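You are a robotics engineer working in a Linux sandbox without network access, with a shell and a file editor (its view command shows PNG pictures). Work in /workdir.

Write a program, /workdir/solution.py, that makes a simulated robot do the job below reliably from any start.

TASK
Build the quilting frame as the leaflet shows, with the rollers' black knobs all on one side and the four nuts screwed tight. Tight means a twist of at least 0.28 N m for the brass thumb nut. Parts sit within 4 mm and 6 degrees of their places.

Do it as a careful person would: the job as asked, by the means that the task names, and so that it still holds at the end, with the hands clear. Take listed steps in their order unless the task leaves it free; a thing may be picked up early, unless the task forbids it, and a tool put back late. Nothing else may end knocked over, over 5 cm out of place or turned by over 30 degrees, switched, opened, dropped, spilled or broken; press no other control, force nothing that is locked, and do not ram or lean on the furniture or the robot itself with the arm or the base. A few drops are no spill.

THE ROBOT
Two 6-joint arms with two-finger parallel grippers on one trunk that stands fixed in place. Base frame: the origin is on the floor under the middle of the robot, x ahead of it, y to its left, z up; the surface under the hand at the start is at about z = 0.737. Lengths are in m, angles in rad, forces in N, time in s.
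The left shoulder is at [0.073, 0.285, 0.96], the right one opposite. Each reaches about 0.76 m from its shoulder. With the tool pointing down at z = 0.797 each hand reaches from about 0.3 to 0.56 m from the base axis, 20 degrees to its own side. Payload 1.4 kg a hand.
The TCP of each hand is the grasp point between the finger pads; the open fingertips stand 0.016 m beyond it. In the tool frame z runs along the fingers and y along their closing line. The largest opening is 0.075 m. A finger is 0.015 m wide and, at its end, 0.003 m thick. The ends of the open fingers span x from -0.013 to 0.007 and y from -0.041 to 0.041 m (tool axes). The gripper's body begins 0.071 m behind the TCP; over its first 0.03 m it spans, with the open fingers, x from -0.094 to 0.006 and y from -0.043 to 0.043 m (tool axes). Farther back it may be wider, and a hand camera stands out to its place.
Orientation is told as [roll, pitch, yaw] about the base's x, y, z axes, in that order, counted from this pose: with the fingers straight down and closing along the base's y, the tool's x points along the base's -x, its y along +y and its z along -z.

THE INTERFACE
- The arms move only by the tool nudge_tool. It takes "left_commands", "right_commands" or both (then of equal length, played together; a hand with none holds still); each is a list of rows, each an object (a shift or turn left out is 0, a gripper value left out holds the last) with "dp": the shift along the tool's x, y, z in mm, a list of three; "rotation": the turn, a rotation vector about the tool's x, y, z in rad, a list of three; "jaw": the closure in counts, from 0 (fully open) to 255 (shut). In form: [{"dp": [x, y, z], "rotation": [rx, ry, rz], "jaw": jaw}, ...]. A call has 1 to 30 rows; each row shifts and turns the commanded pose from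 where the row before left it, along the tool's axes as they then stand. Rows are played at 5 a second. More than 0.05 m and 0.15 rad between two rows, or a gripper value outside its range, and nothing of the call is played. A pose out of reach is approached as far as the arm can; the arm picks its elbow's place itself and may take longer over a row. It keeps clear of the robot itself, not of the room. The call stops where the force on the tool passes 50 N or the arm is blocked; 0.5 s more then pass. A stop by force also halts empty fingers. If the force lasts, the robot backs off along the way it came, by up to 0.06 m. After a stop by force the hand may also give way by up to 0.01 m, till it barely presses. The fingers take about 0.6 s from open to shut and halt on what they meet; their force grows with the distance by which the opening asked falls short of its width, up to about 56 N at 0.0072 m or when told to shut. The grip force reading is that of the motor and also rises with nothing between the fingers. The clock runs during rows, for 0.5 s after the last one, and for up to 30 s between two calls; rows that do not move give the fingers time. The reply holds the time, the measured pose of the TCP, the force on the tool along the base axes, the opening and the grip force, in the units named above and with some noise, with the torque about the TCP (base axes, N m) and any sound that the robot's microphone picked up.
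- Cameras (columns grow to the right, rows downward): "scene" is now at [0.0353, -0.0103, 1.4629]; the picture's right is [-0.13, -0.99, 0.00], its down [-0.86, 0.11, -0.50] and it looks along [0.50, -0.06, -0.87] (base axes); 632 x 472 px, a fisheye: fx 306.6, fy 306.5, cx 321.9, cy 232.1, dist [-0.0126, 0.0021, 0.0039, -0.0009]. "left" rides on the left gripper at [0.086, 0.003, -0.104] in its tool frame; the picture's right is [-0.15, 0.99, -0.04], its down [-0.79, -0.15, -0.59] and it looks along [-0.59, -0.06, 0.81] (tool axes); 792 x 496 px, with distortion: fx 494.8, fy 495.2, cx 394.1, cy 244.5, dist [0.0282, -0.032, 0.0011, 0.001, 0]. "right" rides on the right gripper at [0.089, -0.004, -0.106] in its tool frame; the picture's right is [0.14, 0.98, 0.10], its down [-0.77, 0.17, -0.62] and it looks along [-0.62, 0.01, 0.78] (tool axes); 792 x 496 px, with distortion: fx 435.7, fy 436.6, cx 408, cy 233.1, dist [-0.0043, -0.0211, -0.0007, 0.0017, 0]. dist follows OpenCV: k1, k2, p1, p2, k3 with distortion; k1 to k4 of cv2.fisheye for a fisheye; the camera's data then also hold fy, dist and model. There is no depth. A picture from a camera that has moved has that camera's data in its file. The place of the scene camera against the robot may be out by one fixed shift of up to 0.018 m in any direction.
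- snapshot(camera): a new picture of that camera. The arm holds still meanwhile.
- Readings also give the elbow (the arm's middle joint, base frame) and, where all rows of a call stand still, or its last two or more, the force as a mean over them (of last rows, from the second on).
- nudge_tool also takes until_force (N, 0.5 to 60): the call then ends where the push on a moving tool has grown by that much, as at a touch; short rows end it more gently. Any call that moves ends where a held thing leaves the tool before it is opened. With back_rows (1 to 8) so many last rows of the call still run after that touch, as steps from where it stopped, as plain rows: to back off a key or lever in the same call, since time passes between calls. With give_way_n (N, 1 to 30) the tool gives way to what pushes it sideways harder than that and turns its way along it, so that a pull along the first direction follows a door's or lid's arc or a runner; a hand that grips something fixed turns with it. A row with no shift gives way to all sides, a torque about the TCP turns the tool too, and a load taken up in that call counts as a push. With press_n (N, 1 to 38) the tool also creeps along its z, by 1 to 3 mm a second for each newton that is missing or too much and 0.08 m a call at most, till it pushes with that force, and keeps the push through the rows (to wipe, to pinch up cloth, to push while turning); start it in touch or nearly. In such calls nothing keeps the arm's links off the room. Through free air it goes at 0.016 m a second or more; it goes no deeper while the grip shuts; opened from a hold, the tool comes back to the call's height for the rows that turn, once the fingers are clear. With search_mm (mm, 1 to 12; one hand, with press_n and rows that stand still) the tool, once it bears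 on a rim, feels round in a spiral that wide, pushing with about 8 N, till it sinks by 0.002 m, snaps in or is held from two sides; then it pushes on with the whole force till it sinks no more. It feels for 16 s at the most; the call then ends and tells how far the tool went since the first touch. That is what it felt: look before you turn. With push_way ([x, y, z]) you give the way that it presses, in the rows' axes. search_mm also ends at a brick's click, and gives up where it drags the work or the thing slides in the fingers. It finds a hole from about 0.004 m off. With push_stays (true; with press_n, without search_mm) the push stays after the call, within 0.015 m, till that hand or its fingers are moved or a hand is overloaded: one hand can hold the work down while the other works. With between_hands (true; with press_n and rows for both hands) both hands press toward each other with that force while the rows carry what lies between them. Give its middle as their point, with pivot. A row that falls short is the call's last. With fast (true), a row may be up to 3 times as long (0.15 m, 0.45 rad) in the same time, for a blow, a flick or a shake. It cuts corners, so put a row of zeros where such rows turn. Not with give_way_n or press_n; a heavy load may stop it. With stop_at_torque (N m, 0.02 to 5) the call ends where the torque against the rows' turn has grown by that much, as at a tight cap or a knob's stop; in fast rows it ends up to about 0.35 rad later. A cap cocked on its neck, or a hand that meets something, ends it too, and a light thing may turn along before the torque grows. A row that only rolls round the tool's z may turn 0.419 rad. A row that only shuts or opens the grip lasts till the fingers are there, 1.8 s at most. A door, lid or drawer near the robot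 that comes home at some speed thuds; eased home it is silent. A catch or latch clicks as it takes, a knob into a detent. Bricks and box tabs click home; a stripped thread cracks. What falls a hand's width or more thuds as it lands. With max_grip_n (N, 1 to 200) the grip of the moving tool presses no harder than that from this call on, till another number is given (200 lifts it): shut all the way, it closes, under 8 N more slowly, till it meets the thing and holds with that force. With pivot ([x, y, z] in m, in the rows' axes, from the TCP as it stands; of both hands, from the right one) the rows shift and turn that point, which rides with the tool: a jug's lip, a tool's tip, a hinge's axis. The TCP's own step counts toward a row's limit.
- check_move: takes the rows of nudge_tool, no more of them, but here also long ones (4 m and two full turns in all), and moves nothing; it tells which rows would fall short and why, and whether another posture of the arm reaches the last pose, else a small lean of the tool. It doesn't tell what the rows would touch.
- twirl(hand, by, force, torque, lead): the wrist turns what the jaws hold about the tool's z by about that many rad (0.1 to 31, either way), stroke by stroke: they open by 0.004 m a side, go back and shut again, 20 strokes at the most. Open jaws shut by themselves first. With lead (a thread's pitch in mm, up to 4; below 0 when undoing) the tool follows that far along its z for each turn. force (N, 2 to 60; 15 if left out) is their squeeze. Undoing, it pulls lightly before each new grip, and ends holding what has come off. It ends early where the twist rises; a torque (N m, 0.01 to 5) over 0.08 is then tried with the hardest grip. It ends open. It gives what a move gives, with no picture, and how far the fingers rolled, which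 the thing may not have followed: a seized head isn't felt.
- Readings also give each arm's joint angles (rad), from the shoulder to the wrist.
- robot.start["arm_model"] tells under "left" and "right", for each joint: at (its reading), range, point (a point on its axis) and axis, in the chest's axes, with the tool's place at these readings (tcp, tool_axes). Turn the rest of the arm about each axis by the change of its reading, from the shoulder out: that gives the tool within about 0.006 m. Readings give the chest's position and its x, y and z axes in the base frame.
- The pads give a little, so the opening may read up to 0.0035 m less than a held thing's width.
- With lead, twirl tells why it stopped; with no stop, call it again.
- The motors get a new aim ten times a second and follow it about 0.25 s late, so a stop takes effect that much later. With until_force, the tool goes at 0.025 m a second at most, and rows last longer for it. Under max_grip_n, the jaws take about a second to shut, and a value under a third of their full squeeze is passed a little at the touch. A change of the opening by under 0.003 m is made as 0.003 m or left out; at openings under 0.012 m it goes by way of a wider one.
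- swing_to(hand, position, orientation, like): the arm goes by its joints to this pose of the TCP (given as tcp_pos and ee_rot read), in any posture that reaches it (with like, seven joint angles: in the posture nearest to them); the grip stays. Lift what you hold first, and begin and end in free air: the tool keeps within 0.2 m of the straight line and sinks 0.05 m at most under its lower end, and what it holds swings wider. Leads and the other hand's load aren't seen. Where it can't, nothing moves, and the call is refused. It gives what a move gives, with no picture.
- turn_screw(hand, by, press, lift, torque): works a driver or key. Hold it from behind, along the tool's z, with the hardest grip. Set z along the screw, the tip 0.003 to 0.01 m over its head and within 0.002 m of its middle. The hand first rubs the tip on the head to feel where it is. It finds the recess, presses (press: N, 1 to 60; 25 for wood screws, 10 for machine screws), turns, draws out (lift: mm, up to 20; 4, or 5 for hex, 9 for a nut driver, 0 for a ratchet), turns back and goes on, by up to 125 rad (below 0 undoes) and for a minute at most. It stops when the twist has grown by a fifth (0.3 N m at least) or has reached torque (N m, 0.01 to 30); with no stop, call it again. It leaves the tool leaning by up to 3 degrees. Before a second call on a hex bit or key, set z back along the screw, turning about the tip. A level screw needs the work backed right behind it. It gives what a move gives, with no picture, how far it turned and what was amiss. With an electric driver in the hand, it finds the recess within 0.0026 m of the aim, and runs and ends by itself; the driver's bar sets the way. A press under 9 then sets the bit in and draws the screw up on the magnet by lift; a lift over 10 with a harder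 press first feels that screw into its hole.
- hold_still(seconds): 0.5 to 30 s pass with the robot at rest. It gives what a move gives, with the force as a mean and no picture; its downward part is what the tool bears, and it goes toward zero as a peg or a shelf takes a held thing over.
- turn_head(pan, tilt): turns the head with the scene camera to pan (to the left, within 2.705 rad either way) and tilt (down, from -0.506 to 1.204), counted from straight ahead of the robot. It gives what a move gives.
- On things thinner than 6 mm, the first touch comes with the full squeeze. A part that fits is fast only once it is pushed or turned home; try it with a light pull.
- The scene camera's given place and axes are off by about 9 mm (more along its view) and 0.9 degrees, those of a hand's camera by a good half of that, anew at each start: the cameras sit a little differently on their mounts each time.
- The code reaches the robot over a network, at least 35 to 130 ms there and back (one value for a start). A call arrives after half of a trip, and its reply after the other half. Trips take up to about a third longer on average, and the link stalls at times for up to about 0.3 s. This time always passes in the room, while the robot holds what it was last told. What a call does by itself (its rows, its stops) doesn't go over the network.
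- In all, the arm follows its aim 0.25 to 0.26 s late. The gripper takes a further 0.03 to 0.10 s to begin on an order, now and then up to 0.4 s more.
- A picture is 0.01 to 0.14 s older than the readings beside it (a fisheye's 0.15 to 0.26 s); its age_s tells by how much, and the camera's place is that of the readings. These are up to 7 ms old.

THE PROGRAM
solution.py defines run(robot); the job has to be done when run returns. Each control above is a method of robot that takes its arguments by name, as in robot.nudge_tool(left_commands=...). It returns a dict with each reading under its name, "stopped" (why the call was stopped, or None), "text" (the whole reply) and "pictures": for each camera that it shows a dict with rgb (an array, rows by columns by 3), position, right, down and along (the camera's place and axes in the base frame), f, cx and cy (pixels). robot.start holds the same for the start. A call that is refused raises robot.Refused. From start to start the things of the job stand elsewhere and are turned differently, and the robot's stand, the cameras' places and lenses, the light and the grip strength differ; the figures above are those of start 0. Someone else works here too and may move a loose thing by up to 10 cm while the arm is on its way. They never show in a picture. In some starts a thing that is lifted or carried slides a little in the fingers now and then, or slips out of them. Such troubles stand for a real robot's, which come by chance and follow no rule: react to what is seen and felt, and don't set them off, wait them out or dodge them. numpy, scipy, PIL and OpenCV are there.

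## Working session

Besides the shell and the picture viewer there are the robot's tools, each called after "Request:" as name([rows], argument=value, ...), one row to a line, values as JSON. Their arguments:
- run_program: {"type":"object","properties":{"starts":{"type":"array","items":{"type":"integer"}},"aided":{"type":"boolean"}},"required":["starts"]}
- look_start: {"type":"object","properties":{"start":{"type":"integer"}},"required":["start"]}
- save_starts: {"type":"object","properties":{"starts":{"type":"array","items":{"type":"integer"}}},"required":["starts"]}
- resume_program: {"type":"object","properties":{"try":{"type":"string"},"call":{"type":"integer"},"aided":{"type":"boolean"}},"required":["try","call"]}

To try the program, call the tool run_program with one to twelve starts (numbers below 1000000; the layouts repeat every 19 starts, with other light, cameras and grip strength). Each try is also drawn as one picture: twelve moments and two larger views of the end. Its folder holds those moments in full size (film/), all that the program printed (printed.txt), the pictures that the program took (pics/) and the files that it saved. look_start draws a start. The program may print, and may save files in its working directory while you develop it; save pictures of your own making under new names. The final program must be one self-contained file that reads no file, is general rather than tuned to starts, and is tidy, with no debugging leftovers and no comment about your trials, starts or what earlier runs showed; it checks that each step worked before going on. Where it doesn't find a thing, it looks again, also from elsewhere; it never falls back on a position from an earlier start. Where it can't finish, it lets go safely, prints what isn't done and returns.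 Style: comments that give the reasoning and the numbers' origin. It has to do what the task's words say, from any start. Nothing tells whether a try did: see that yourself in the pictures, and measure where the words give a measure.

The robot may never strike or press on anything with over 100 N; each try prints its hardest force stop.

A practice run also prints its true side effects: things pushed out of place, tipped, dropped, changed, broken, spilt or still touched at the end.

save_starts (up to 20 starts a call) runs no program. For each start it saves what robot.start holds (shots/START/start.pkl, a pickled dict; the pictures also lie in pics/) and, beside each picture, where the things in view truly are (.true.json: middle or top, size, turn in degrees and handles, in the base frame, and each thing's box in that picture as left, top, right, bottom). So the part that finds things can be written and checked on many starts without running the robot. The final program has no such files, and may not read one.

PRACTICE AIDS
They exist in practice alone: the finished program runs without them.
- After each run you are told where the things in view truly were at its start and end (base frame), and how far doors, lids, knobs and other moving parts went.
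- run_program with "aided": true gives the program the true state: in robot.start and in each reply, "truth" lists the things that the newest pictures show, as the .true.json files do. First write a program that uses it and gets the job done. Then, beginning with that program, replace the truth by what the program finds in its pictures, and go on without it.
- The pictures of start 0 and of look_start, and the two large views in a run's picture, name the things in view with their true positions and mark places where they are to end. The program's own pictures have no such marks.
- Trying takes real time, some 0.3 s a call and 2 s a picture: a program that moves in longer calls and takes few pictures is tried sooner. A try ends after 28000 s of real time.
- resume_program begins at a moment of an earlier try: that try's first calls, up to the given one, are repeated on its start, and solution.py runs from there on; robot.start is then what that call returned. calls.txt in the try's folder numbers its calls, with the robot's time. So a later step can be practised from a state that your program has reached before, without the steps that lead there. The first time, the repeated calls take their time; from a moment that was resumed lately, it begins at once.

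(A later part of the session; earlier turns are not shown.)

```bash
cd /workdir && wc -l src/*.py && cat src/e_find.py
```

```text
   313 src/a_geom.py
   170 src/b_pic.py
   318 src/c_arm.py
   320 src/d_world.py
   253 src/e_find.py
   448 src/f_plan.py
   709 src/g_job.py
  2531 total
# ------------------------------------------------------------------------------------------
# Finding things whose place is unknown
# ------------------------------------------------------------------------------------------
TABLE_HEIGHT = .737  # as told, to within a centimetre or so; the filter refines it


class PlanView:
    """A picture redrawn as seen from above on a level plane; rows go along y, columns along x."""
    CELL = 2 * MM

    def __init__(self, picture, middle, half):
        x, y = np.meshgrid(*(np.arange(-h, h, self.CELL) for h in half))
        points = np.stack([x, y, 0 * x], -1) + middle
        pixels = picture.project(points)
        shown = picture.inside(pixels, 2) & ((points - picture.pose[:3, 3]) @ picture.pose[:3, 2] > .03)
        shown[:2, :2] |= not shown.any()
        window = np.ix_(shown.any(1), shown.any(0))
        self.points, self.shown = points[window], shown[window]
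        self.colours = cv2.blur(picture.colours(pixels[window]), (3, 3))

    def sweep(self, image, yaws, rate):
        """Best rating and its yaw for each cell; rate sees the image with that yaw along its rows."""
        h, w = image.shape[:2]
        best, best_yaw = np.full((h, w), -np.inf, np.float32), np.zeros((h, w))
        for yaw in yaws:
            c, s = abs(np.cos(yaw)), abs(np.sin(yaw))
            size = int(w * c + h * s) + 2, int(w * s + h * c) + 2
            A = cv2.getRotationMatrix2D((w / 2, h / 2), yaw / DEG, 1)
            A[:, 2] += (np.array(size) - (w, h)) / 2
            rating = rate(cv2.warpAffine(image, A, size, borderMode=cv2.BORDER_REPLICATE))
            rating = cv2.warpAffine(rating, A, (w, h), flags=cv2.INTER_LINEAR | cv2.WARP_INVERSE_MAP)
            best_yaw[rating > best] = yaw
            best = np.maximum(best, rating)
        return np.where(self.shown, best, -np.inf), best_yaw

    def peaks(self, rating, yaws, count):
        tops = np.argwhere((rating == cv2.dilate(rating, np.ones((13, 13)))) & (rating > 0))
        tops = sorted(map(tuple, tops), key=lambda cell: -rating[cell])[:count]
        return [(rating[cell], self.points[cell], yaws[cell]) for cell in tops]


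def slid(image, dx, dy):
    """The image's values at an offset, in cells, from each cell."""
    return np.roll(image, (-round(dy), -round(dx)), (0, 1))


def strangeness(colours, ground):
    """From 0 to 1, how unlike the ground about it each cell of a ground is, by the measure of
    that ground's own grain."""
    residual = colours - np.median(colours[ground], 0)
    odd = ((residual / [.08, .08, .4]) ** 2).sum(2)
    for _ in range(3):
        weight = (ground / (1 + (odd / 8) ** 2))[..., None]
        residual = colours - cv2.blur(weight * colours, (45, 45)) / (cv2.blur(weight, (45, 45))[..., None] + 1e-9)
        grain = np.cov(residual[ground].T, aweights=weight[ground][:, 0]) + np.diag([.006, .006, .03]) ** 2
        odd = (residual @ np.linalg.inv(grain) * residual).sum(2)
    return odd / (odd + 16)


def kin(colours, material, slack):
    """Whether colours, counted from the mat's, are about as near to a material's as to any other."""
    colours = np.minimum(colours, COLOURS[BRASS][1])
    misses = {m: norm((colours - c) * [1, 1, .2], axis=-1) for m, c in COLOURS.items()}
    return misses[material] < np.min(list(misses.values()), 0) + slack


def rate_oblong(image, length, width):
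    """How much more an image holds in a rectangle of this size (cells) than beside it and than
    beyond its ends; the grain, a rim or a shadow's edge goes on there."""
    along, across = int(length * .48) * 2 + 1, int(width * .45) * 2 + 1
    strips, caps = cv2.blur(image, (along, 3)), cv2.blur(image, (7, across))
    sides = sum(slid(strips, 0, k * (width / 2 + 6)) for k in (-1, 1))
    ends = sum(slid(caps, k * (length / 2 + 7), 0) for k in (-1, 1))
    return cv2.blur(image, (along, across)) - .3 * np.maximum(sides, ends) - .1 * (sides + ends)


# Length and width (mm) of what stands out of each part as it lies.
FOOTPRINTS = dict(rail=(BAR_LENGTH, RAIL_HEIGHT), keeper=(BAR_LENGTH, BAR_WIDTH - 2), leg=(LEG_BODY + TENON, LEG_SIDE),
                  roller=(ROLLER_BODY - 20, ROLLER_DIAMETER), nut=(NUT_DIAMETER, NUT_DIAMETER))
# The ways it can lie: its turn, and how far its footprint's middle then is from its origin (mm).
ATTITUDES = dict(
    leg=[(k * np.pi / 2 * EY, k * (LEG_BODY - TENON / 2) / 2) for k in (1, -1)],
    rail=[(k * np.pi / 2 * EX, 0) for k in (0, 1, -1, 2)],
    keeper=[(k * np.pi / 2 * EX, 0) for k in (0, 1)],
    roller=[(k * np.pi * EZ, 0) for k in (0, 1)],
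    nut=[(k * np.pi * EX, 0) for k in (0, 1)])
BARS = 'keeper', 'rail'
PROOF = 8  # evidence of a find: wrong ones stay under 7, a part in full view has 15 to 80, a nut 10


class Finder:
    """Proposes poses from a plan view and lets the filter's edge fit judge them."""

    def __init__(self, world, seats):
        self.world, self.seats = world, seats  # seats: the holders' and the frame's places
        self.mat_colours, self.newest = {}, (None, None)

    def knob_shows(self, picture, roller):
        """A roller's edges are much alike either way round, but its knob's end is far darker."""
        knob = roller.solids[-1]
        points = (knob.middle + .7 * (knob.corners - knob.middle)) * self.world.scale
        ends = np.array([picture.project(apply(roller.pose, points * [k, 1, 1])) for k in (1, -1)])
        return np.less(*np.median(picture.colours(ends)[..., 2], axis=1))

    def right_colour(self, picture, body):
        """Whether what shows in a body's place has its colour."""
        if body.kind == 'roller' and not self.knob_shows(picture, body):
            return False
        if picture.arm not in self.mat_colours:
            return True
        scenery, eye = self.world.scenery(picture), picture.pose[:3, 3]
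        points = apply(body.pose, SKINS[body.kind] * .7 * self.world.scale)
        _, owner, material, _ = cast(scenery, eye, points - eye)
        pixels = picture.project(points[(owner // 100 == scenery.index(body)) & (material == body.solids[0].material)])
        pixels = pixels[picture.inside(pixels)]
        return len(pixels) > 8 and kin(np.median(picture.colours(pixels[None])[0], 0) - self.mat_colours[picture.arm],
                                       body.solids[0].material, .02)

    def unexplained(self, picture):
        """A plan view at half a lying part's height, how strange each of its cells looks, and
        where a ground should show.  Also notes the mat's colour, which tells the camera's cast."""
        w, eye = self.world, picture.pose[:3, 3]
        view = PlanView(picture, w.board.pose[:3, 3] + .006 * EZ, (.33, .66))
        _, owner, _, normal = cast(w.scenery(picture), eye, view.points.reshape(-1, 3) - eye)
        owner = np.where(view.shown.ravel() & (normal[:, 2] > .9), owner, 0).reshape(view.shown.shape)
        strange, bare = np.zeros(owner.shape), np.zeros(owner.shape, bool)
        for which in (-1, 1, 100):  # the table, the mat, the base
            ground = cv2.erode(np.uint8(owner == which), np.ones((3, 3))) > 0
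            if ground.sum() > 500:
                strange, bare = strange + ground * strangeness(view.colours, ground), bare | ground
                if which == 1:
                    self.mat_colours[picture.arm] = np.median(view.colours[ground], 0)
        return view, strange, bare

    def board(self, picture):
        """The blue mat is colder than the table around it and than the base on it."""
        w, view = self.world, PlanView(picture, [.5, 0, TABLE_HEIGHT + BOARD_SIZE[2] * MM], (.4, .8))

        def rate(warmth):
            def total(length, width):
                size = tuple(int(v * w.mm / view.CELL / 2) * 2 + 1 for v in (length, width))
                return cv2.blur(warmth, size, borderType=cv2.BORDER_REPLICATE) * length * width, length * width
            (outer, n2), (mat, n1) = total(BOARD_SIZE[0] + 30, BOARD_SIZE[1] + 30), total(*BOARD_SIZE[:2])
            base, n0 = total(*BASE_SIZE[:2])
            base = slid(base, BASE_X * w.mm / view.CELL, 0)
            return (outer - mat) / (n2 - n1) + base / n0 - 2 * (mat - base) / (n1 - n0)

        warmth = view.colours[..., :2].sum(2)
        warmth = np.clip(warmth - np.percentile(warmth[view.shown], 2), 0, .45)
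        for _, point, yaw in view.peaks(*view.sweep(warmth, np.arange(-20, 21, 1.5) * DEG, rate), 3):
            before = w.save()
            w.put(w.board, None, flat(point, yaw), spread(10, 10, 0, 2))
            w.put(w.base, w.board, w.on(w.board, flat([BASE_X * MM, 0, BASE_SIZE[2] * MM])), spread(4, 0, 0, 1))
            if w.fit_best(picture, w.scenery(picture), [w.board, w.base], 9) > GOOD_MATCH:
                return True
            w.restore(before)
        return False

    def proposals(self, picture, kind):
        """Spots and yaws at which something like a part shows, the likeliest first."""
        w = self.world
        if self.newest[0] is not picture:
            self.newest = picture, self.unexplained(picture)
        view, strange, bare = self.newest[1]
        if picture.arm not in self.mat_colours:
            return []
        coloured = kin(view.colours - self.mat_colours[picture.arm], SHAPES[kind][0].material, .06)
        image = np.float32(np.where(bare, strange * (.5 + .5 * coloured), .25))
        length, width = np.array(FOOTPRINTS[kind]) * w.mm / view.CELL
        rating, yaws = view.sweep(image, np.arange(0, np.pi, 4.5 / length), lambda i: rate_oblong(i, length, width))
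        # Far from the board it is more likely the leaflet or the floor that looks strange.
        away = box_distance(apply(inverse(w.board.pose), view.points.reshape(-1, 3)), *w.board.bounds)
        rating = rating - np.clip(4 * (away - .05), 0, .3).reshape(rating.shape)
        return [(point, yaw) for value, point, yaw in view.peaks(rating, yaws, 30) if value > .2]

    def explained(self, point):
        """Whether a part is known to lie at a point."""
        return any(box_distance(apply(inverse(b.pose), [point]) / b.scale, *b.bounds)[0] < .006
                   for b in self.world.known()[2:])

    def in_view(self, picture, kind, M):
        return picture.inside(picture.project(apply(M, SKINS[kind] * self.world.scale)), 0).mean() > .97

    def guesses(self, picture, body, point, yaw, tumbled=False):
        """For each way of lying: the body, its pose if its middle shows at a point, and its spread.
        A part that has tumbled may lie on another one, and a nut may stand on its rim."""
        w, eye, kind = self.world, picture.pose[:3, 3], body.kind
        ways, lift, swivel = [(yaw, *way) for way in ATTITUDES[kind]], tumbled * .01, 2.5 * (kind != 'nut')
        if tumbled and kind == 'nut':
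            ways, lift, swivel = [(k * np.pi / 4, np.pi / 2 * EX, 0) for k in range(8)], 0, 12
        for yaw, vector, offset in ways:
            M = pose(turn(yaw * EZ) @ turn(vector), point)
            for _ in range(2):  # slide along the ray to the height at which it rests
                middle = eye + (point - eye) * (M[2, 3] - eye[2]) / (point[2] - eye[2])
                M = shifted(w.rest(kind, pose(M[:3, :3], middle - turn(yaw * EZ)[:, 0] * offset * w.mm)), lift * EZ)
            leans = np.ptp(w.floors(apply(M, SKINS[kind] * w.scale))) > MM  # across the board's or the base's rim
            if self.in_view(picture, kind, M) or body.relative is not None:
                yield body, M, TUMBLE if lift else spread(5, .5 + 3 * leans, 6 * leans, swivel)

    def choose(self, picture, guesses, needed):
        """Adopt the guess with the most evidence, if that is more than needed; returns its body."""
        w, chosen = self.world, None
        before = best = w.save()
        for body, M, deviations in list(guesses):
            w.restore(before)
            w.put(body, w.board, M, deviations)
            w.fit_best(picture, w.scenery(picture), [body], 6 if deviations[3] else 3)
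            print('         try', body.kind, M[:3, 3].round(3).tolist(), np.round(body.marks, 2).tolist(), self.right_colour(picture, body))
            if body.match > GOOD_MATCH - .05 and body.evidence > needed and self.right_colour(picture, body):
                chosen, best, needed = body, w.save(), body.evidence + 2  # the likelier guesses come first
        w.restore(best)
        w.aim_camera(picture)
        return chosen

    def seated(self, picture, kind):
        """Seek missing parts at the free seats for their kind."""
        w = self.world
        # A roller can lie farther along its cradle, and a nut farther down its stud.
        deviations = 1e-3 * np.array([3 if kind == 'roller' else .5, .5, 4 if kind == 'nut' else .3, 0, 0, 20])
        for M in (w.where(seat) for seat in self.seats if seat.kind == kind):
            free = all(norm((b.pose - M)[:3, 3]) > .02 for b in w.known(kind))
            if free and w.missing(kind) and self.in_view(picture, kind, M):
                self.choose(picture, [(w.missing(kind)[0], M @ flat(0 * EZ, yaw), deviations) for yaw in (0, np.pi)], PROOF)

    def parts(self, picture, proof=PROOF, tumbled=()):
        """Seek all missing parts in a hand's picture; those of some kinds may have tumbled.  In some
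        light the two kinds of bar look much alike, so both are tried wherever one of them may lie."""
        w, tried = self.world, []
        for kind in tumbled:
            self.seated(picture, kind)
        for kind in (kind for kind in FOOTPRINTS if w.missing(kind)):
            alike, needed = BARS if kind in BARS else (kind,), proof / (2 if kind == 'nut' else 1)
            spots = (spot for spot in self.proposals(picture, kind) if not self.explained(spot[0])
                     and all(kinds != alike or norm(spot[0] - point) > .01 for kinds, point in tried))
            for point, yaw in itertools.islice(spots, len(w.missing(kind)) + 2):
                tried.append((alike, point))
                bodies = [w.missing(k)[0] for k in alike if w.missing(k) and w.missing(kind)]
                found = self.choose(picture, [g for body in bodies for g in self.guesses(picture, body, point, yaw)], needed)
                for body in [found] if found else bodies:
                    if body.kind in tumbled and not (found and found.match > CLEAR_MATCH):
                        self.choose(picture, self.guesses(picture, body, point, yaw, True),
                                    self.surpassing(found) if found else 1.3 * needed)

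    @staticmethod
    def surpassing(part):
        """The evidence that it takes to overturn what is believed of a part."""
        return 1.3 * max(part.evidence, 0) + PROOF / 2

    def review(self, picture, part):
        """From close by, make sure on which face a bar or a nut lies."""
        if part.kind in (*BARS, 'nut'):
            guesses = self.guesses(picture, part, part.pose[:3, 3], yaw_of(part.pose))
            self.choose(picture, guesses, self.surpassing(part))
```

```bash
cd /workdir && cat dev/find5.py dev/dbg.py dev/crop.py dev/build.sh dev/stub.py dev/ed.py; ls runs | tail -40
```

```text
"""find5 RUN:n:kind ...  forget nothing, run parts with tumbled"""
import sys; sys.path.insert(0,'/workdir/dev')
from crop import *
import io,contextlib
for a in sys.argv[1:]:
    run,n,kind=a.split(':'); w,pic=load(run,int(n)); F=Finder(w,holder_places(w.board)+frame_places(w.base)); F.mat_colours=w.builder.finder.mat_colours
    miss=w.missing(kind); t=time.time(); o=io.StringIO()
    with contextlib.redirect_stdout(o): F.parts(pic,PROOF,[kind]) if int(n)>16 else F.seated(pic,kind)
    tries=[(l.split('] [')[1].strip()) for l in o.getvalue().split('\n') if 'try '+kind in l and ', -' not in l.split('] [')[1]]
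    print(a,'%.0fs'%(time.time()-t),*tries[:8],'=>',[((b.pose[:3,3]*1000).round().tolist(),round(yaw_of(b.pose)/DEG),round(np.arccos(b.pose[2,2])/DEG)) for b in miss if b.relative is not None])
"""Development hooks: logging, overlays, checkpoints. Not part of the final program."""
import sys, os, pickle, time, glob
os.environ.setdefault('OPENBLAS_NUM_THREADS','1')
sys.path.insert(0,'/workdir/dev')
import sol
from sol import *
np.set_printoptions(precision=1,suppress=True,linewidth=170)
NAMES={'frame leg':'leg','notched rail':'rail','quilt roller':'roller','keeper bar':'keeper','brass thumb nut':'nut','frame base':'base','project board':'board'}
class Rec:
    def __init__(s,robot,n0=0):
        s.robot=robot; s.start=robot.start; s.Refused=robot.Refused; s.n=n0; s.truth=robot.start.get('truth')
        s.f=open('log.pkl','wb'); s.put('start',{},robot.start)
    def put(s,n,k,r):
        r=dict(r); r['pictures']={c:{a:b for a,b in p.items() if a!='rgb'} for c,p in r.get('pictures',{}).items()}
        pickle.dump((n,k,r),s.f); s.f.flush()
    def __getattr__(s,n):
        if n.startswith('__'): raise AttributeError(n)
        def f(**k):
            try: r=getattr(s.robot,n)(**k)
            except s.Refused as e: print('   REFUSED',n,e); raise
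            s.n+=1; s.put(n,k,r); s.truth=r.get('truth',s.truth)
            ex=[l for l in r['text'].split('\n') if not l.startswith(('t:','left_','right_','chest','head pan','taken','left joints allow','right joints allow'))]
            if ex or r['stopped']: print('   #%d %s:'%(s.n,n),r['stopped'],'|'.join(ex)[:400])
            return r
        return f
def overlay(w,pic,sc=1):
    scn=w.scenery(pic)
    E=Edges(pic,scn,[b for b in scn if b.kind not in ('arm','robot')])
    im=cv2.resize(pic.rgb[...,::-1].astype(np.uint8),None,fx=sc,fy=sc,interpolation=cv2.INTER_CUBIC)
    if len(E.pixels):
        o,wt=E.candidates(pic,4); _,bel=nearest_edges(o,wt,0*o[:,0],1.2)
        for p,b in zip(E.pixels,bel): cv2.circle(im,tuple((((p+.5)*sc-.5)*16).round().astype(int)),14,(0,255,0) if b>.4 else (0,0,255),-1,cv2.LINE_AA,4)
    return im[::-1,::-1].copy() if pic.arm else im
def dump(obj,link,f):
    r=link.robot; link.robot=None; b=getattr(obj[0],'builder',None)
    if b: keep=b.finder.newest,b.planner.memo; b.finder.newest,b.planner.memo=(None,None),{}
    try: pickle.dump(obj,open(f,'wb'))
    finally:
        link.robot=r
        if b: b.finder.newest,b.planner.memo=keep
_absorb=World.absorb
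SAVE=[True]
def absorb(w,pic,*a,**k):
    n=getattr(w.link.robot,'n',0); name=pic.arm.name if pic.arm else 'scene'; t=time.process_time()
    if SAVE[0]:
        os.makedirs('dbg',exist_ok=True); rgb,tn,bl=pic.rgb,pic.tones,pic.blurs
        pic.rgb=cv2.imencode('.jpg',rgb.astype(np.uint8),[1,98,cv2.IMWRITE_JPEG_SAMPLING_FACTOR,0x111111])[1]; pic.tones=None; pic.blurs={}
        dump((w,pic,a,k),w.link,'dbg/%04d.pkl'%n); pic.rgb,pic.tones,pic.blurs=rgb,tn,bl
    before={b:b.relative for b in w.known()}; h=pic.pose.copy()
    _absorb(w,pic,*a,**k)
    d=difference(pic.pose,h); s=''
    for b in w.known():
        if b.seen>6:
            e=difference(b.relative,before[b]); big=norm(e[:3])>.001 or norm(e[3:])>.017
            if big or b.match<.65 or isinstance(b.parent,Arm): s+=' %s%d:%.2f/%d'%(b.kind[:3],w.bodies.index(b),b.match,b.seen)+('%s%s'%(e[:3]*1000,e[3:]/DEG) if big else '')
    T=getattr(w.link.robot,'truth',None)
    if T and pic.arm and pic.arm.held: s+=' '+held_error(w,pic.arm.held,T)
    print('  look #%d %s cam %.1fmm %.2fdeg s=%.4f f=%.2f (%.1fs)'%(n,name,norm(d[:3])*1000,norm(d[3:])/DEG,w.scale,pic.arm.fingers.match if pic.arm else 0,time.process_time()-t),s)
    if SAVE[0]: cv2.imwrite('dbg/%04d.jpg'%n,overlay(w,pic),[1,88])
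World.absorb=absorb
def loadlook(run,n):
    w,pic,a,k=pickle.load(open(rundir(run)+'/dbg/%04d.pkl'%n,'rb'))
    pic.rgb=cv2.imdecode(pic.rgb,1).astype(np.float32); pic.tones=tones_of(pic.rgb); SAVE[0]=False
    for b in w.bodies: b.solids=SHAPES[b.kind]; b.__dict__.setdefault('marks',(0,0,0))
    for x in w.arms:
        x.fingers.__dict__.setdefault('marks',(0,0,0))
        if not hasattr(x,'leads'): x.leads,x.leads_P=LEADS.ravel(),np.diag(LEADS_SPREAD.ravel()**2)
    return w,pic,a,k
def from_truth(w,things):
    """rough start values from the truth, for experiments"""
    g={}
    for t in things: g.setdefault(NAMES[t['name']],[]).append(t)
    w.scale=g['roller'][0]['size'][0]/.302; yaw=g['roller'][0]['yaw']*DEG
    r=np.mean([t['centre'] for t in g['roller']],0); l=np.mean([t['centre'] for t in g['leg']],0); c=(r*395+l*338)/733; c[2]=g['nut'][0]['foot_top_z'][0]
    w.put(w.board,None,flat(c,yaw),spread(3,2,0,.7))
    w.put(w.base,w.board,w.on(w.board,flat([.035,0,.02])),spread(1,0,0,.5))
    for k in ('leg','rail','roller','keeper','nut'):
        for b,t in zip([b for b in w.bodies if b.kind==k],g[k]):
            p=np.array(t['centre'])
            if k=='leg': p[2]=c[2]+20*w.mm
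            if k=='roller': p=p-turn(EZ*t['yaw']*DEG)[:,0]*4.5*w.mm
            w.put(b,w.board,flat(p,t['yaw']*DEG),spread(2,.5,0,1*(k!='nut')))
def compare(w,truth):
    out=[]
    for t in truth:
        k=NAMES[t['name']]; off={'leg':51,'base':-10,'board':7}.get(k,0)
        ds=[apply(b.pose,[0,0,off*w.mm])-t['centre'] for b in w.known(k)]
        if ds: out.append('%s%s'%(k[:3],min(ds,key=norm)*1000))
    print('  vs truth',*out)
def resume(robot,run,n):
    w,pic,a,k=loadlook(run,n); w.link.robot=Rec(robot,n); w.absorb(pic,*a,**k); SAVE[0]=True
    return w,w.link.robot
OFF={'leg':[0,0,50.8],'base':[0,0,-10],'roller':[4.7,0,0]}
def held_error(w,h,T):
    def err(b):
        c=apply(b.pose,np.array(OFF.get(b.kind,[0,0,0]))*w.mm); ts=[t for t in T if NAMES.get(t['name'])==b.kind]
        if not ts: return None,None
        t=min(ts,key=lambda t:norm(c-t['centre'])); return (c-t['centre'])*1000,t
    e,t=err(h)
    if t is None: return ''
    refs=sorted([b for b in w.known()[1:] if b is not h],key=lambda b:norm(b.pose[:3,3]-h.pose[:3,3]))[:5]
    r=[x for x in (err(b)[0] for b in refs) if x is not None and norm(x)<15]
    return 'ERR%s tilt %s/%.1f'%(e-(np.mean(r[:3],0) if r else 0),t['tilt'],np.arccos(min(1,abs(h.pose[2,2])))/DEG)
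def start(robot):
    b=Builder(Rec(robot)); b.world.builder=b; return b
def again(robot,run,n):
    w,r=resume(robot,run,n); return w.builder
def rundir(run):
    return glob.glob('/workdir/runs/'+(run if isinstance(run,str) else '%03d_*'%run))[0]
def readlog(run):
    f=open(rundir(run)+'/log.pkl','rb'); L=[]
    while True:
        try: L.append(pickle.load(f))
        except EOFError: return L
def truth_at(run,n=None):
    """latest known truth of each thing (by clustering over the replies up to n)"""
    T=[]
    for _,_,r in readlog(run)[:n]:
        for t in r.get('truth') or []:
            if t['name'] in NAMES: T=[u for u in T if u['name']!=t['name'] or norm(np.subtract(u['centre'],t['centre']))>.015]+[t]
    return T
def to_world(w,T):
    """rigid map from true coordinates to the filter's, by legs and rollers"""
    A,B=[],[]
    for t in T:
        k=NAMES[t['name']]
        if k in ('leg','roller','nut'):
            c=min([apply(b.pose,np.array(OFF.get(k,[0,0,0]))*w.mm) for b in w.known(k)]+[np.zeros(3)],key=lambda c:norm(c-t['centre']))
            if norm(c-t['centre'])<.028: A.append(t['centre']); B.append(c)
    A,B=np.array(A),np.array(B); a,b=A-A.mean(0),B-B.mean(0)
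    R=turn(EZ*np.arctan2((a[:,0]*b[:,1]-a[:,1]*b[:,0]).sum(),(a[:,:2]*b[:,:2]).sum()))
    return pose(R,B.mean(0)-R@A.mean(0))
def logged(run):
    """send prints to a file, so that the tool's reply stays short"""
    def f(robot):
        out=sys.stdout; sys.stdout=open('log.txt','w',buffering=1); t=time.time()
        try: run(robot)
        except Exception:
            import traceback; e=traceback.format_exc(); print(e); print('! CRASH',e.strip().split('\n')[-1])
        finally:
            sys.stdout=out
            print(*[l.strip()[:110] for l in open('log.txt') if l.startswith(('Trying','Giving','Not done','The ','!'))][-12:],'real %.0f s, cpu %.0f s'%(time.time()-t,time.process_time()),sep='\n')
    return f
_init=Builder.__init__
def _binit(s,robot):
    _init(s,robot if isinstance(robot,Rec) else Rec(robot)); s.world.builder=s
Builder.__init__=_binit
import sys; sys.path.insert(0,'/workdir/dev')
from dbg import *
import dbg
def quiet(f,*a,**k):
    so=sys.stdout; sys.stdout=open('/dev/null','w')
    try: return f(*a,**k)
    finally: sys.stdout=so
def crop(w,pic,b,W=790,H=230,dots=True):
    px=pic.project(apply(b.pose,SKINS[b.kind]*w.scale)); lo,hi=px.min(0),px.max(0); c=(lo+hi)/2; sc=min(W/(hi[0]-lo[0]+24),H/(hi[1]-lo[1]+16)); s=-sc if pic.arm else sc
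    A=np.array([[s,0,W/2-s*c[0]],[0,s,H/2-s*c[1]]]); im=cv2.warpAffine(np.uint8(pic.rgb[...,::-1]),A,(W,H),flags=cv2.INTER_CUBIC)
    E=Edges(pic,w.scenery(pic),[b])
    if len(E.pixels) and dots:
        o,wt=E.candidates(pic,4); _,bel=nearest_edges(o,wt,0*o[:,0],1.2)
        for p,x,st in zip(E.pixels,bel,E.strength): cv2.circle(im,tuple(((A[:,:2]@p+A[:,2])*16).round().astype(int)),int(12+20*st),(0,255,0) if x>.4 else (0,0,255),-1,cv2.LINE_AA,4)
    return im
def fit_at(w,pic,kind,p,yaw,att):
    for b in w.known(kind):
        if norm(b.pose[:2,3]-p[:2])<.04: w.forget(b)
    F=Finder(w); b=w.missing(kind)[0]; sp=min(F.proposals(pic,kind),key=lambda s:norm(s[0][:2]-p[:2])); M=F.attitudes(pic,kind,*sp)[att]
    leans=np.ptp(w.floors(apply(M,SKINS[kind]*w.scale)))>MM
    w.put(b,w.board,M,spread(5,.5+3*leans,6*leans,2.5)); w.fit_best(pic,w.scenery(pic),[b],6); w.aim_camera(pic); return b
def load(run,n):
    w,pic,a,k=loadlook(run,n); dbg._absorb(w,pic,*a,**k); return w,pic
def sheet(ims,cols=2):
    ims+=[0*ims[0]]*(-len(ims)%cols); cv2.imwrite('/workdir/pics/a.png',np.vstack([np.hstack(ims[i:i+cols]) for i in range(0,len(ims),cols)]))
#!/bin/bash
cd /workdir && cat src/[a-z]_*.py > dev/sol.py && python3 -m py_compile dev/sol.py
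import sys; sys.path.insert(0,'/workdir/dev')
from dbg import *
run=logged(sol.run)
import re
def sub(f,a,b,n=1):
    p='/workdir/src/'+f; s=open(p).read()
    assert s.count(a)>=1,(f,a)
    assert n!=1 or s.count(a)==1,(f,a,s.count(a))
    open(p,'w').write(s.replace(a,b))
def between(f,a,b,new):
    p='/workdir/src/'+f; s=open(p).read()
    i=s.index(a); j=s.index(b,i) if b else len(s)
    open(p,'w').write(s[:i]+new+s[j:])
022_start107
022_start109
022_start112
022_start95
022_start97
023_start116
023_start121
023_start126
023_start128
023_start131
023_start132
024_start0
025_start2
027_start4
028_start118
028_start61
028_start62
028_start65
028_start73
028_start96
029_start118
029_start133
029_start134
029_start139
029_start141
029_start142
029_start143
029_start144
029_start146
029_start148
029_start62
029_start73
030_start133
030_start139
030_start143
030_start144
031_start118
031_start139
031_start141
031_start143
```

```bash
cd /workdir && sed -n 1,360p src/g_job.py
```

```text
def frame_places(base):
    """The leaflet's steps.  Within a step the far places come first: the hand then never has
    to reach over what it has built."""
    def place(kind, x, y, z, entry, supports=(), yaw=0.0):
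        return Place(kind, base, flat(np.array([x, y, z]) * MM, yaw), entry, supports)

    sides, rail_top = (SOCKET_Y, -SOCKET_Y), LEG_BODY + RAIL_HEIGHT
    legs = [place('leg', x, y, 0, TENON) for x in (SOCKET_X, -SOCKET_X) for y in sides]
    rails = [place('rail', 0, y, LEG_BODY + RAIL_HEIGHT / 2, STUD, legs[i::2]) for i, y in enumerate(sides)]
    rollers = [place('roller', k * NOTCH_PITCH, 0, rail_top - NOTCH_DEPTH + AXLE / 2, 19, rails, -np.pi / 2)
               for k in (1, 0, -1)]
    keepers = [place('keeper', 0, y, rail_top + KEEPER_HEIGHT / 2, STUD - RAIL_HEIGHT, legs[i::2])
               for i, y in enumerate(sides)]
    nuts = [place('nut', *leg.relative[:2, 3] / MM, LEG_BODY + STUD + NUT_HEIGHT / 2 - NUT_ENTRY, NUT_ENTRY, [leg])
            for leg in legs]
    return legs + rails + rollers + keepers + nuts


def holder_places(board):
    """Where the legs and the rollers wait."""
    return ([Place('leg', board, flat(np.array([k * RACK_PITCH, RACK_Y, RACK_HEIGHT]) * MM)) for k in np.arange(-1.5, 2)]
            + [Place('roller', board, flat(np.array([CRADLE_X, CRADLE_Y + k * CRADLE_PITCH, CRADLE_AXIS]) * MM))
               for k in (-1, 0, 1)])


# How many degrees short of lying upright, or on its side, a part may be let go and still fall
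# that way: some 15 to 20 less than its section's tipping angle.
SHORT_OF_FLAT = dict(keeper=[38], rail=[22, 32], nut=[25, 10])
TWIST = .4  # N m: the 0.28 that is asked, and enough to spare for the reading's error


class Lowering:
    """Brings a held part down into its place.  The wrist is far too soft to slide a part that
    bears on a rim, so after a miss the part is lifted and aimed anew."""
    HOVER = .003  # over a rim: heights are known to about 1 mm, and corrections err by as much

    def __init__(self, world, arm, place, symmetry, look):
        self.world, self.arm, self.part, self.look = world, arm, arm.held, look
        self.place, self.symmetry, self.entry = place, symmetry, place.entry * world.mm
        self.end = -EZ * TENON * world.mm * (place.kind == 'leg')  # the point that has to fit

    def seat(self):
        return self.world.where(self.place) @ self.symmetry

    def above(self, height):
        """The hand's pose with the part so high over its seat."""
        return shifted(self.seat() @ inverse(self.part.relative), height * EZ)

    def height(self):
        return (self.arm.true_pose(self.arm.q) @ self.part.relative - self.seat())[2, 3]

    def swing(self):
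        """How the part's end moves for each radian of the shoulder."""
        return self.arm.jacobian(self.arm.q, apply(self.part.relative, self.end))[:3, 1]

    def aim(self, rim, aside):
        """Hover where the shoulder alone will bring the end to the middle of its opening."""
        yaw = dict(leg=15, nut=200).get(self.part.kind, 6)
        for _ in range(3):
            self.look()
            before, slant = self.arm.q, self.swing() / self.swing()[2]
            self.arm.settle(shifted(self.above(rim), aside + self.HOVER * slant), apply(self.part.relative, self.end),
                            (.5, .5, 1.3, 20, 20, yaw), 5, slant)
            if self.arm.q is before:
                break

    def dip(self, height):
        """Down by the shoulder alone: friction keeps the other joints exactly where they are,
        whereas a straight move strays by a millimetre or two."""
        step = np.eye(6)[1] * (height - self.height()) / self.swing()[2]
        self.arm.follow([self.arm.q + step / 2, self.arm.q + step], 0 * EZ)
        print('      dip', round(self.height() * 1000, 1))

    def lower(self):
        """Straight down in stages, till the part stays behind."""
        while True:
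            goal = max(self.height() - .009, -.003)
            self.arm.move(self.above(goal), .004, -EZ * bool(self.entry))
            print('      lower', round(goal * 1000, 1), round(self.height() * 1000, 1))
            if goal == -.003 or self.height() > goal + .005:
                return

    def wiggle(self, radius, push):
        """A push with a small spiral and some twisting slips a part off a rounded edge."""
        M, path = self.above(self.height()), []
        for i, share in enumerate([*np.linspace(0, 1, 21), .6, .2, 0]):
            offset = share * radius * turn(i * np.pi / 4 * EZ)[:, 0]
            twist = share * 10 * radius * np.sin(i * 1.2) * EZ
            path.append(self.arm.reach(shifted(turned(M, twist, self.seat()[:3, 3]), offset), .01))
        self.arm.follow([q for q in path if q is not None] or [self.arm.q], -push * EZ)
        print('      wiggled', round(self.height() * 1000, 1))

    def insert(self):
        """Returns whether the part got home, or so near that it will fall the rest of the way."""
        rim, home = self.entry, np.clip(self.entry / 4, .002, .005)
        for attempt in range(9):
            if rim < self.entry:  # it is in, but binds
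                self.wiggle(.004, 5)
            else:
                # A picture can be a millimetre out, so later tries go round the aim.
                aside = turn(2.4 * attempt * EZ)[:, 0] * (attempt > 1) * (.5 + attempt / 10) * MM
                self.arm.move(self.above(rim + self.HOVER + MM), .004, 0 * EZ if attempt else None)
                self.aim(rim, aside)
                self.dip(rim - .005)
                if self.height() > max(rim - .004, home):
                    self.wiggle(.004, 3)
            if self.height() < min(rim, self.entry - .003):
                self.lower()
            self.look(loaded=True)
            print('      seen', round(self.height() * 1000, 1))
            if self.height() < home:
                return True
            rim = self.height() if self.height() < self.entry - .004 else max(self.height(), self.entry)
            self.world.loosen(self.world.base, spread(.5, 0, 0, .2))
        return False


class Screwing:
    """Turns a nut with the fingers: the hand swings round the stud, opens and swings back.
    The robot's own twirl would need the hand upright, which the far studs do not allow."""

    def __init__(self, world, planner, place):
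        self.world, self.planner, self.place, self.nut = world, planner, place, place.part
        self.arm, self.tilt, self.first, self.last = planner.strokes(self.nut, self.seat())
        self.middle = self.yaw = (self.first + self.last) / 2
        self.unseen = np.inf  # how far the nut has been turned since the last picture

    def seat(self):
        return shifted(self.world.where(self.place), -THREAD * self.world.mm * EZ)

    def gap(self):
        return (self.nut.pose - self.seat())[2, 3]

    def hold(self, yaw):
        return self.planner.nut_grip(self.nut.pose, yaw, self.tilt)

    def swing(self, yaw, force=None):
        """Round the stud to a yaw; returns the torque that is read about the vertical."""
        yaws = np.linspace(self.yaw, yaw, int(abs(yaw - self.yaw) / .125) + 2)[1:]
        path = [self.arm.reach(self.hold(y), .01) for y in yaws]
        if any(q is None for q in path):
            raise Trouble('a nut has got out of reach')
        self.arm.follow(path, force)
        self.yaw = yaw
        return self.arm.value('moment')[2]

    def grasp(self, yaw, force):
        w, arm = self.world, self.arm
        self.swing(yaw)
        for _ in range(3):
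            if self.unseen > 150 * DEG:
                w.loosen(w.base, spread(.4, 0, 0, .1))  # it creeps on the mat
                w.look(arm)
                self.unseen = 0.0
            arm.settle(self.hold(yaw), PADS, (1.8, 1.8, 1.8, 40, 40, 80), tries=3)
            arm.jaws(0, force)
            if -.004 < arm.opening - NUT_DIAMETER * w.mm < .002:
                return
            arm.jaws(NUT_OPENING)
            self.unseen = np.inf
        raise Trouble('the grip missed a nut on its stud')

    def stroke(self, push):
        """The gentle grip lets the pads slide before they drag the frame, and at the seat.  There
        they roll off the nut after some 100 degrees, so the last strokes are shorter."""
        lead = PITCH * MM / (2 * np.pi)
        angle = min(self.first - self.last, max(70 * DEG, (self.gap() - .2 * MM) / lead))
        self.grasp(self.middle + angle / 2, 12)
        self.swing(self.middle - angle / 2, -push * EZ)
        self.arm.jaws(NUT_OPENING)
        self.unseen += angle
        sunk = lead * angle
        self.nut.relative = shifted(self.nut.relative, -EZ * np.clip(self.gap(), 0, sunk))
        self.world.loosen(self.nut, spread(0, .4 * sunk / MM, 0, 0))
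        self.world.refresh()
        return sunk

    def tighten(self, force):
        """A short, firm stroke in steps of 5 degrees, each of which adds about 0.07 N m.  Returns
        the twist reached: the torque read, less the joints' friction as felt with open jaws."""
        yaws = self.middle + np.arange(25, -26, -5) * DEG
        yaws = yaws[(yaws < self.first + DEG) & (yaws > self.last - DEG)]
        self.swing(yaws[0])
        friction = np.median([self.swing(yaw) for yaw in yaws[2::2]])
        self.unseen = np.inf
        self.grasp(yaws[0], force)
        twists = [0.0]
        for yaw in yaws[1:]:
            twists.append(self.swing(yaw, 0 * EZ) - friction)
            if sorted(twists)[-2] > TWIST:  # twice, as one reading may be a stray
                break
        print('      twist', force, round(friction, 2), np.round(twists, 2).tolist(), 'gap', round(self.gap() * 1000, 1))
        self.arm.follow([self.arm.q], 0 * EZ)
        self.arm.jaws(NUT_OPENING)
        return sorted(twists)[-2]

    def run_down(self):
        """Gently to the seat, and one stroke more."""
        left = self.gap()
        for i in itertools.count():
            seated = self.gap() < .3 * MM or left < -1.5 * MM
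            left -= self.stroke(3 if i < 2 else 1)  # a push of 3 N starts the thread
            print('      stroke', i, round(self.gap() * 1000, 1), round(left * 1000, 1))
            if seated:
                break
        if self.gap() > .002:
            raise Trouble('a nut is stuck above its seat')

    def make_tight(self):
        for force in (40, 200, 200):
            twist = self.tighten(force)
            if twist > TWIST:
                break
            if twist < TWIST / 3:  # not at the seat yet
                for _ in range(3):
                    self.stroke(1)
        if twist < TWIST - .05:
            raise Trouble(f'a nut took a twist of only {twist:.2f} N m')
        if self.gap() > .002:
            raise Trouble('a nut is stuck above its seat')
        self.place.tight = True


class Builder:
    """The job itself.  Each step looks before it acts, and checks what came of it."""

    def __init__(self, robot):
        self.link = Link(robot)
        self.world = World(self.link)
        self.places, self.holders = frame_places(self.world.base), holder_places(self.world.board)
        self.finder, self.planner = Finder(self.world, self.holders + self.places), Planner(self.world)
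        self.grip = self.watcher = None

    # --- getting about
    def park(self, arm):
        """Out to the side, where the arm hides nothing from the head camera.  Not with a part,
        which would fall to the floor if it slipped there."""
        w, goal = self.world, tool_pose([.25, .5 * arm.side, .99], .8 * arm.side)
        if not arm.held and norm(arm.pose[:3, 3] - goal[:3, 3]) > .04:
            blind = w.board.relative is None  # at the start the hands are above everything
            arm.follow(self.planner.eased(arm, [arm.q, arm.reach(goal)]) if blind else self.planner.way(arm, goal))
            arm.anchor()  # rows are relative, so their small errors add up
            w.refresh()

    def travel(self, arm, goal):
        self.watcher = None
        self.world.refresh()
        self.park(self.world.other(arm))
        arm.follow(self.planner.way(arm, goal))
        self.world.refresh()

    def rise(self, arm, height, step=.008):
        """Straight up; where the arm is too short for that, up and back along the fingers."""
        start = arm.true_pose(arm.q)
        for share in (0, .3, .7):
            path = arm.line(shifted(start, height * unit(EZ - share * 3 * start[:3, 2])), step)
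            if path:
                break
        arm.follow(path or self.planner.eased(arm, [arm.q, self.planner.raised(arm, arm.q, start, start[2, 3] + height, 0)]))
        self.world.refresh()

    def sight(self, point, stances):
        """Bring a hand to the best of some stances (cost, arm, yaw from its heading, tilt, camera's
        height over the board) that shows a point below the fingertips.  Returns its arm, or None."""
        w, options = self.world, []
        for cost, arm, yaw, tilt, height in stances:
            out = point[:2] - arm.foot
            M = tool_pose(0 * EZ, np.arctan2(out[1], out[0]) + yaw, tilt)
            ray = M[:3, :3] @ [-.44, 0, .9]
            eye = point + ray / ray[2] * (w.board.pose[2, 3] + height - point[2])
            M = shifted(M, eye - apply(M, arm.camera[:3, 3]))
            hidden = cast(w.known() + [DECK_SCREEN], eye, [point - eye])[0][0] < .88
            options.append((cost + self.planner.strain(arm, M, 0) + 2 * hidden, arm, M))
        for cost, arm, M in sorted(options, key=by_cost):
            if cost < np.inf:
                self.park(w.other(arm))
                if self.planner.hand_gap(arm, arm.reach(M), M, .075) > .02:
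                    with contextlib.suppress(NoWay):
                        self.travel(arm, M)
                        if arm.opening < .07:
                            arm.jaws(.075)
                        return arm
        return None

    def view(self, point, suspects=None, swing=0.0, arms=None):
        """Look down at a point with a free hand's camera; with the head's if none gets there."""
        arm = self.sight(point, [((yaw - swing) ** 2 / 2 + tilt + 2 * norm(point[:2] - arm.foot), arm, yaw, tilt, .32)
                                 for arm in arms or self.world.arms if not arm.held
                                 for yaw in np.arange(-1.2, 1.3, .4) for tilt in (-.15, .1, .35)])
        return self.world.look(arm, suspects) if arm else self.overview(suspects)

    def watch(self, holder):
        """A hand's own camera cannot tell how a long part has swung toward it between the pads.
        So let the other hand look along the closing line; returns its arm, or None."""
        arm, point = self.world.other(holder), holder.held.pose[:3, 3]
        out, line = point[:2] - arm.foot, holder.pose[:2, 1] * np.sign(holder.pose[1, 1] * holder.side)
        best = np.arctan2(line[1], line[0]) - np.arctan2(out[1], out[0])
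        return self.sight(point, [(2 * off ** 2 + 4 * height + tilt, arm, best + off, tilt, height)
                                  for off in np.arange(-.9, 1, .15) for tilt in (.4, .55, .7) for height in (.2, .24, .28)])

    def stand_back(self):
        """Both arms out of the way, so that what is planned next does not depend on them."""
        for arm in sorted(self.world.arms, key=lambda arm: arm is not self.watcher):
            self.park(arm)
        self.watcher = None
        self.planner.memo.clear()

    def overview(self, suspects=None):
        self.stand_back()
        return self.world.look(None, suspects)

    # --- finding
    def survey(self):
        """Find the board, then what stands in its holders, then the loose parts."""
        w = self.world
        self.stand_back()
        for pan, tilt in ((0, 1.05), (.3, .95), (-.3, .95), (0, 1.2)):
            self.link.call('turn_head', pan=pan, tilt=tilt)
            picture = w.snapshot()
            if self.finder.board(picture):
                break
        else:
            raise Trouble('the project board is not to be seen')
        for leg, hole in zip(w.missing('leg'), self.holders):
            w.put(leg, w.board, w.where(hole), spread(.6, .3, .2, 2))
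        for arm, y in itertools.product(w.arms[::-1], (.1, .33)):
            picture = self.view(apply(w.board.pose, [0, y * arm.side, 0]), arms=[arm])
        self.finder.seated(picture, 'roller')
        # A part that stays unknown may be bumped into, or have another laid on it.
        for swing in (0, .6, -.6):
            self.seek([kind for kind in ('keeper', 'rail', 'nut', 'roller') if w.missing(kind)], 1, swing, tumbled=['roller'])

    def loose(self, kind):
        return [b for b in self.world.known(kind) if all(place.part is not b for place in self.places)]

    def seek(self, kinds, spare, swing=0.0, **options):
        """The head camera is too coarse to tell how a part lies: it only shows where to look
        with a hand.  spare: how many spots to try beyond the number of parts that are missing."""
        w, picture = self.world, self.overview() if kinds else None
        for kind, spots in [(kind, self.finder.proposals(picture, kind)) for kind in kinds]:
            tried, count = [], len(w.missing(kind)) + spare
            for point, _ in spots:
                fresh = all(norm(point - other) > .06 for other in tried) and not self.finder.explained(point)
                if fresh and w.missing(kind) and len(tried) < count:
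                    self.finder.parts(self.view(point, swing=swing), **options)
                    tried.append(point)

    def search(self, kind):
        """Look till a part of this kind is at hand: where the head camera suggests, then all
        over the work area, beginning where one was last seen or else behind the leg rack."""
        w = self.world
        last = next((b.pose[:2, 3] for b in w.missing(kind) if b.pose[2, 3]), apply(w.board.pose, [0, -.48, 0])[:2])
        spots = apply(w.board.pose, [[x, y, 0] for x in (0, -.18, .16) for y in np.arange(-.48, .5, .16)])
        spots = sorted([np.r_[last, spots[0, 2]], *spots], key=lambda spot: norm(spot[:2] - last))
        for swing, count, proof in ((0, 1, PROOF), (.7, 1, PROOF), (-.7, None, .7 * PROOF), (.4, None, .4 * PROOF)):
            for spot in [None, *spots[:count]]:
                # The first round is also for a part that is not needed yet, but may be in the way.
                if not w.missing(kind) or self.loose(kind) and swing:
                    return
                if spot is None:
```

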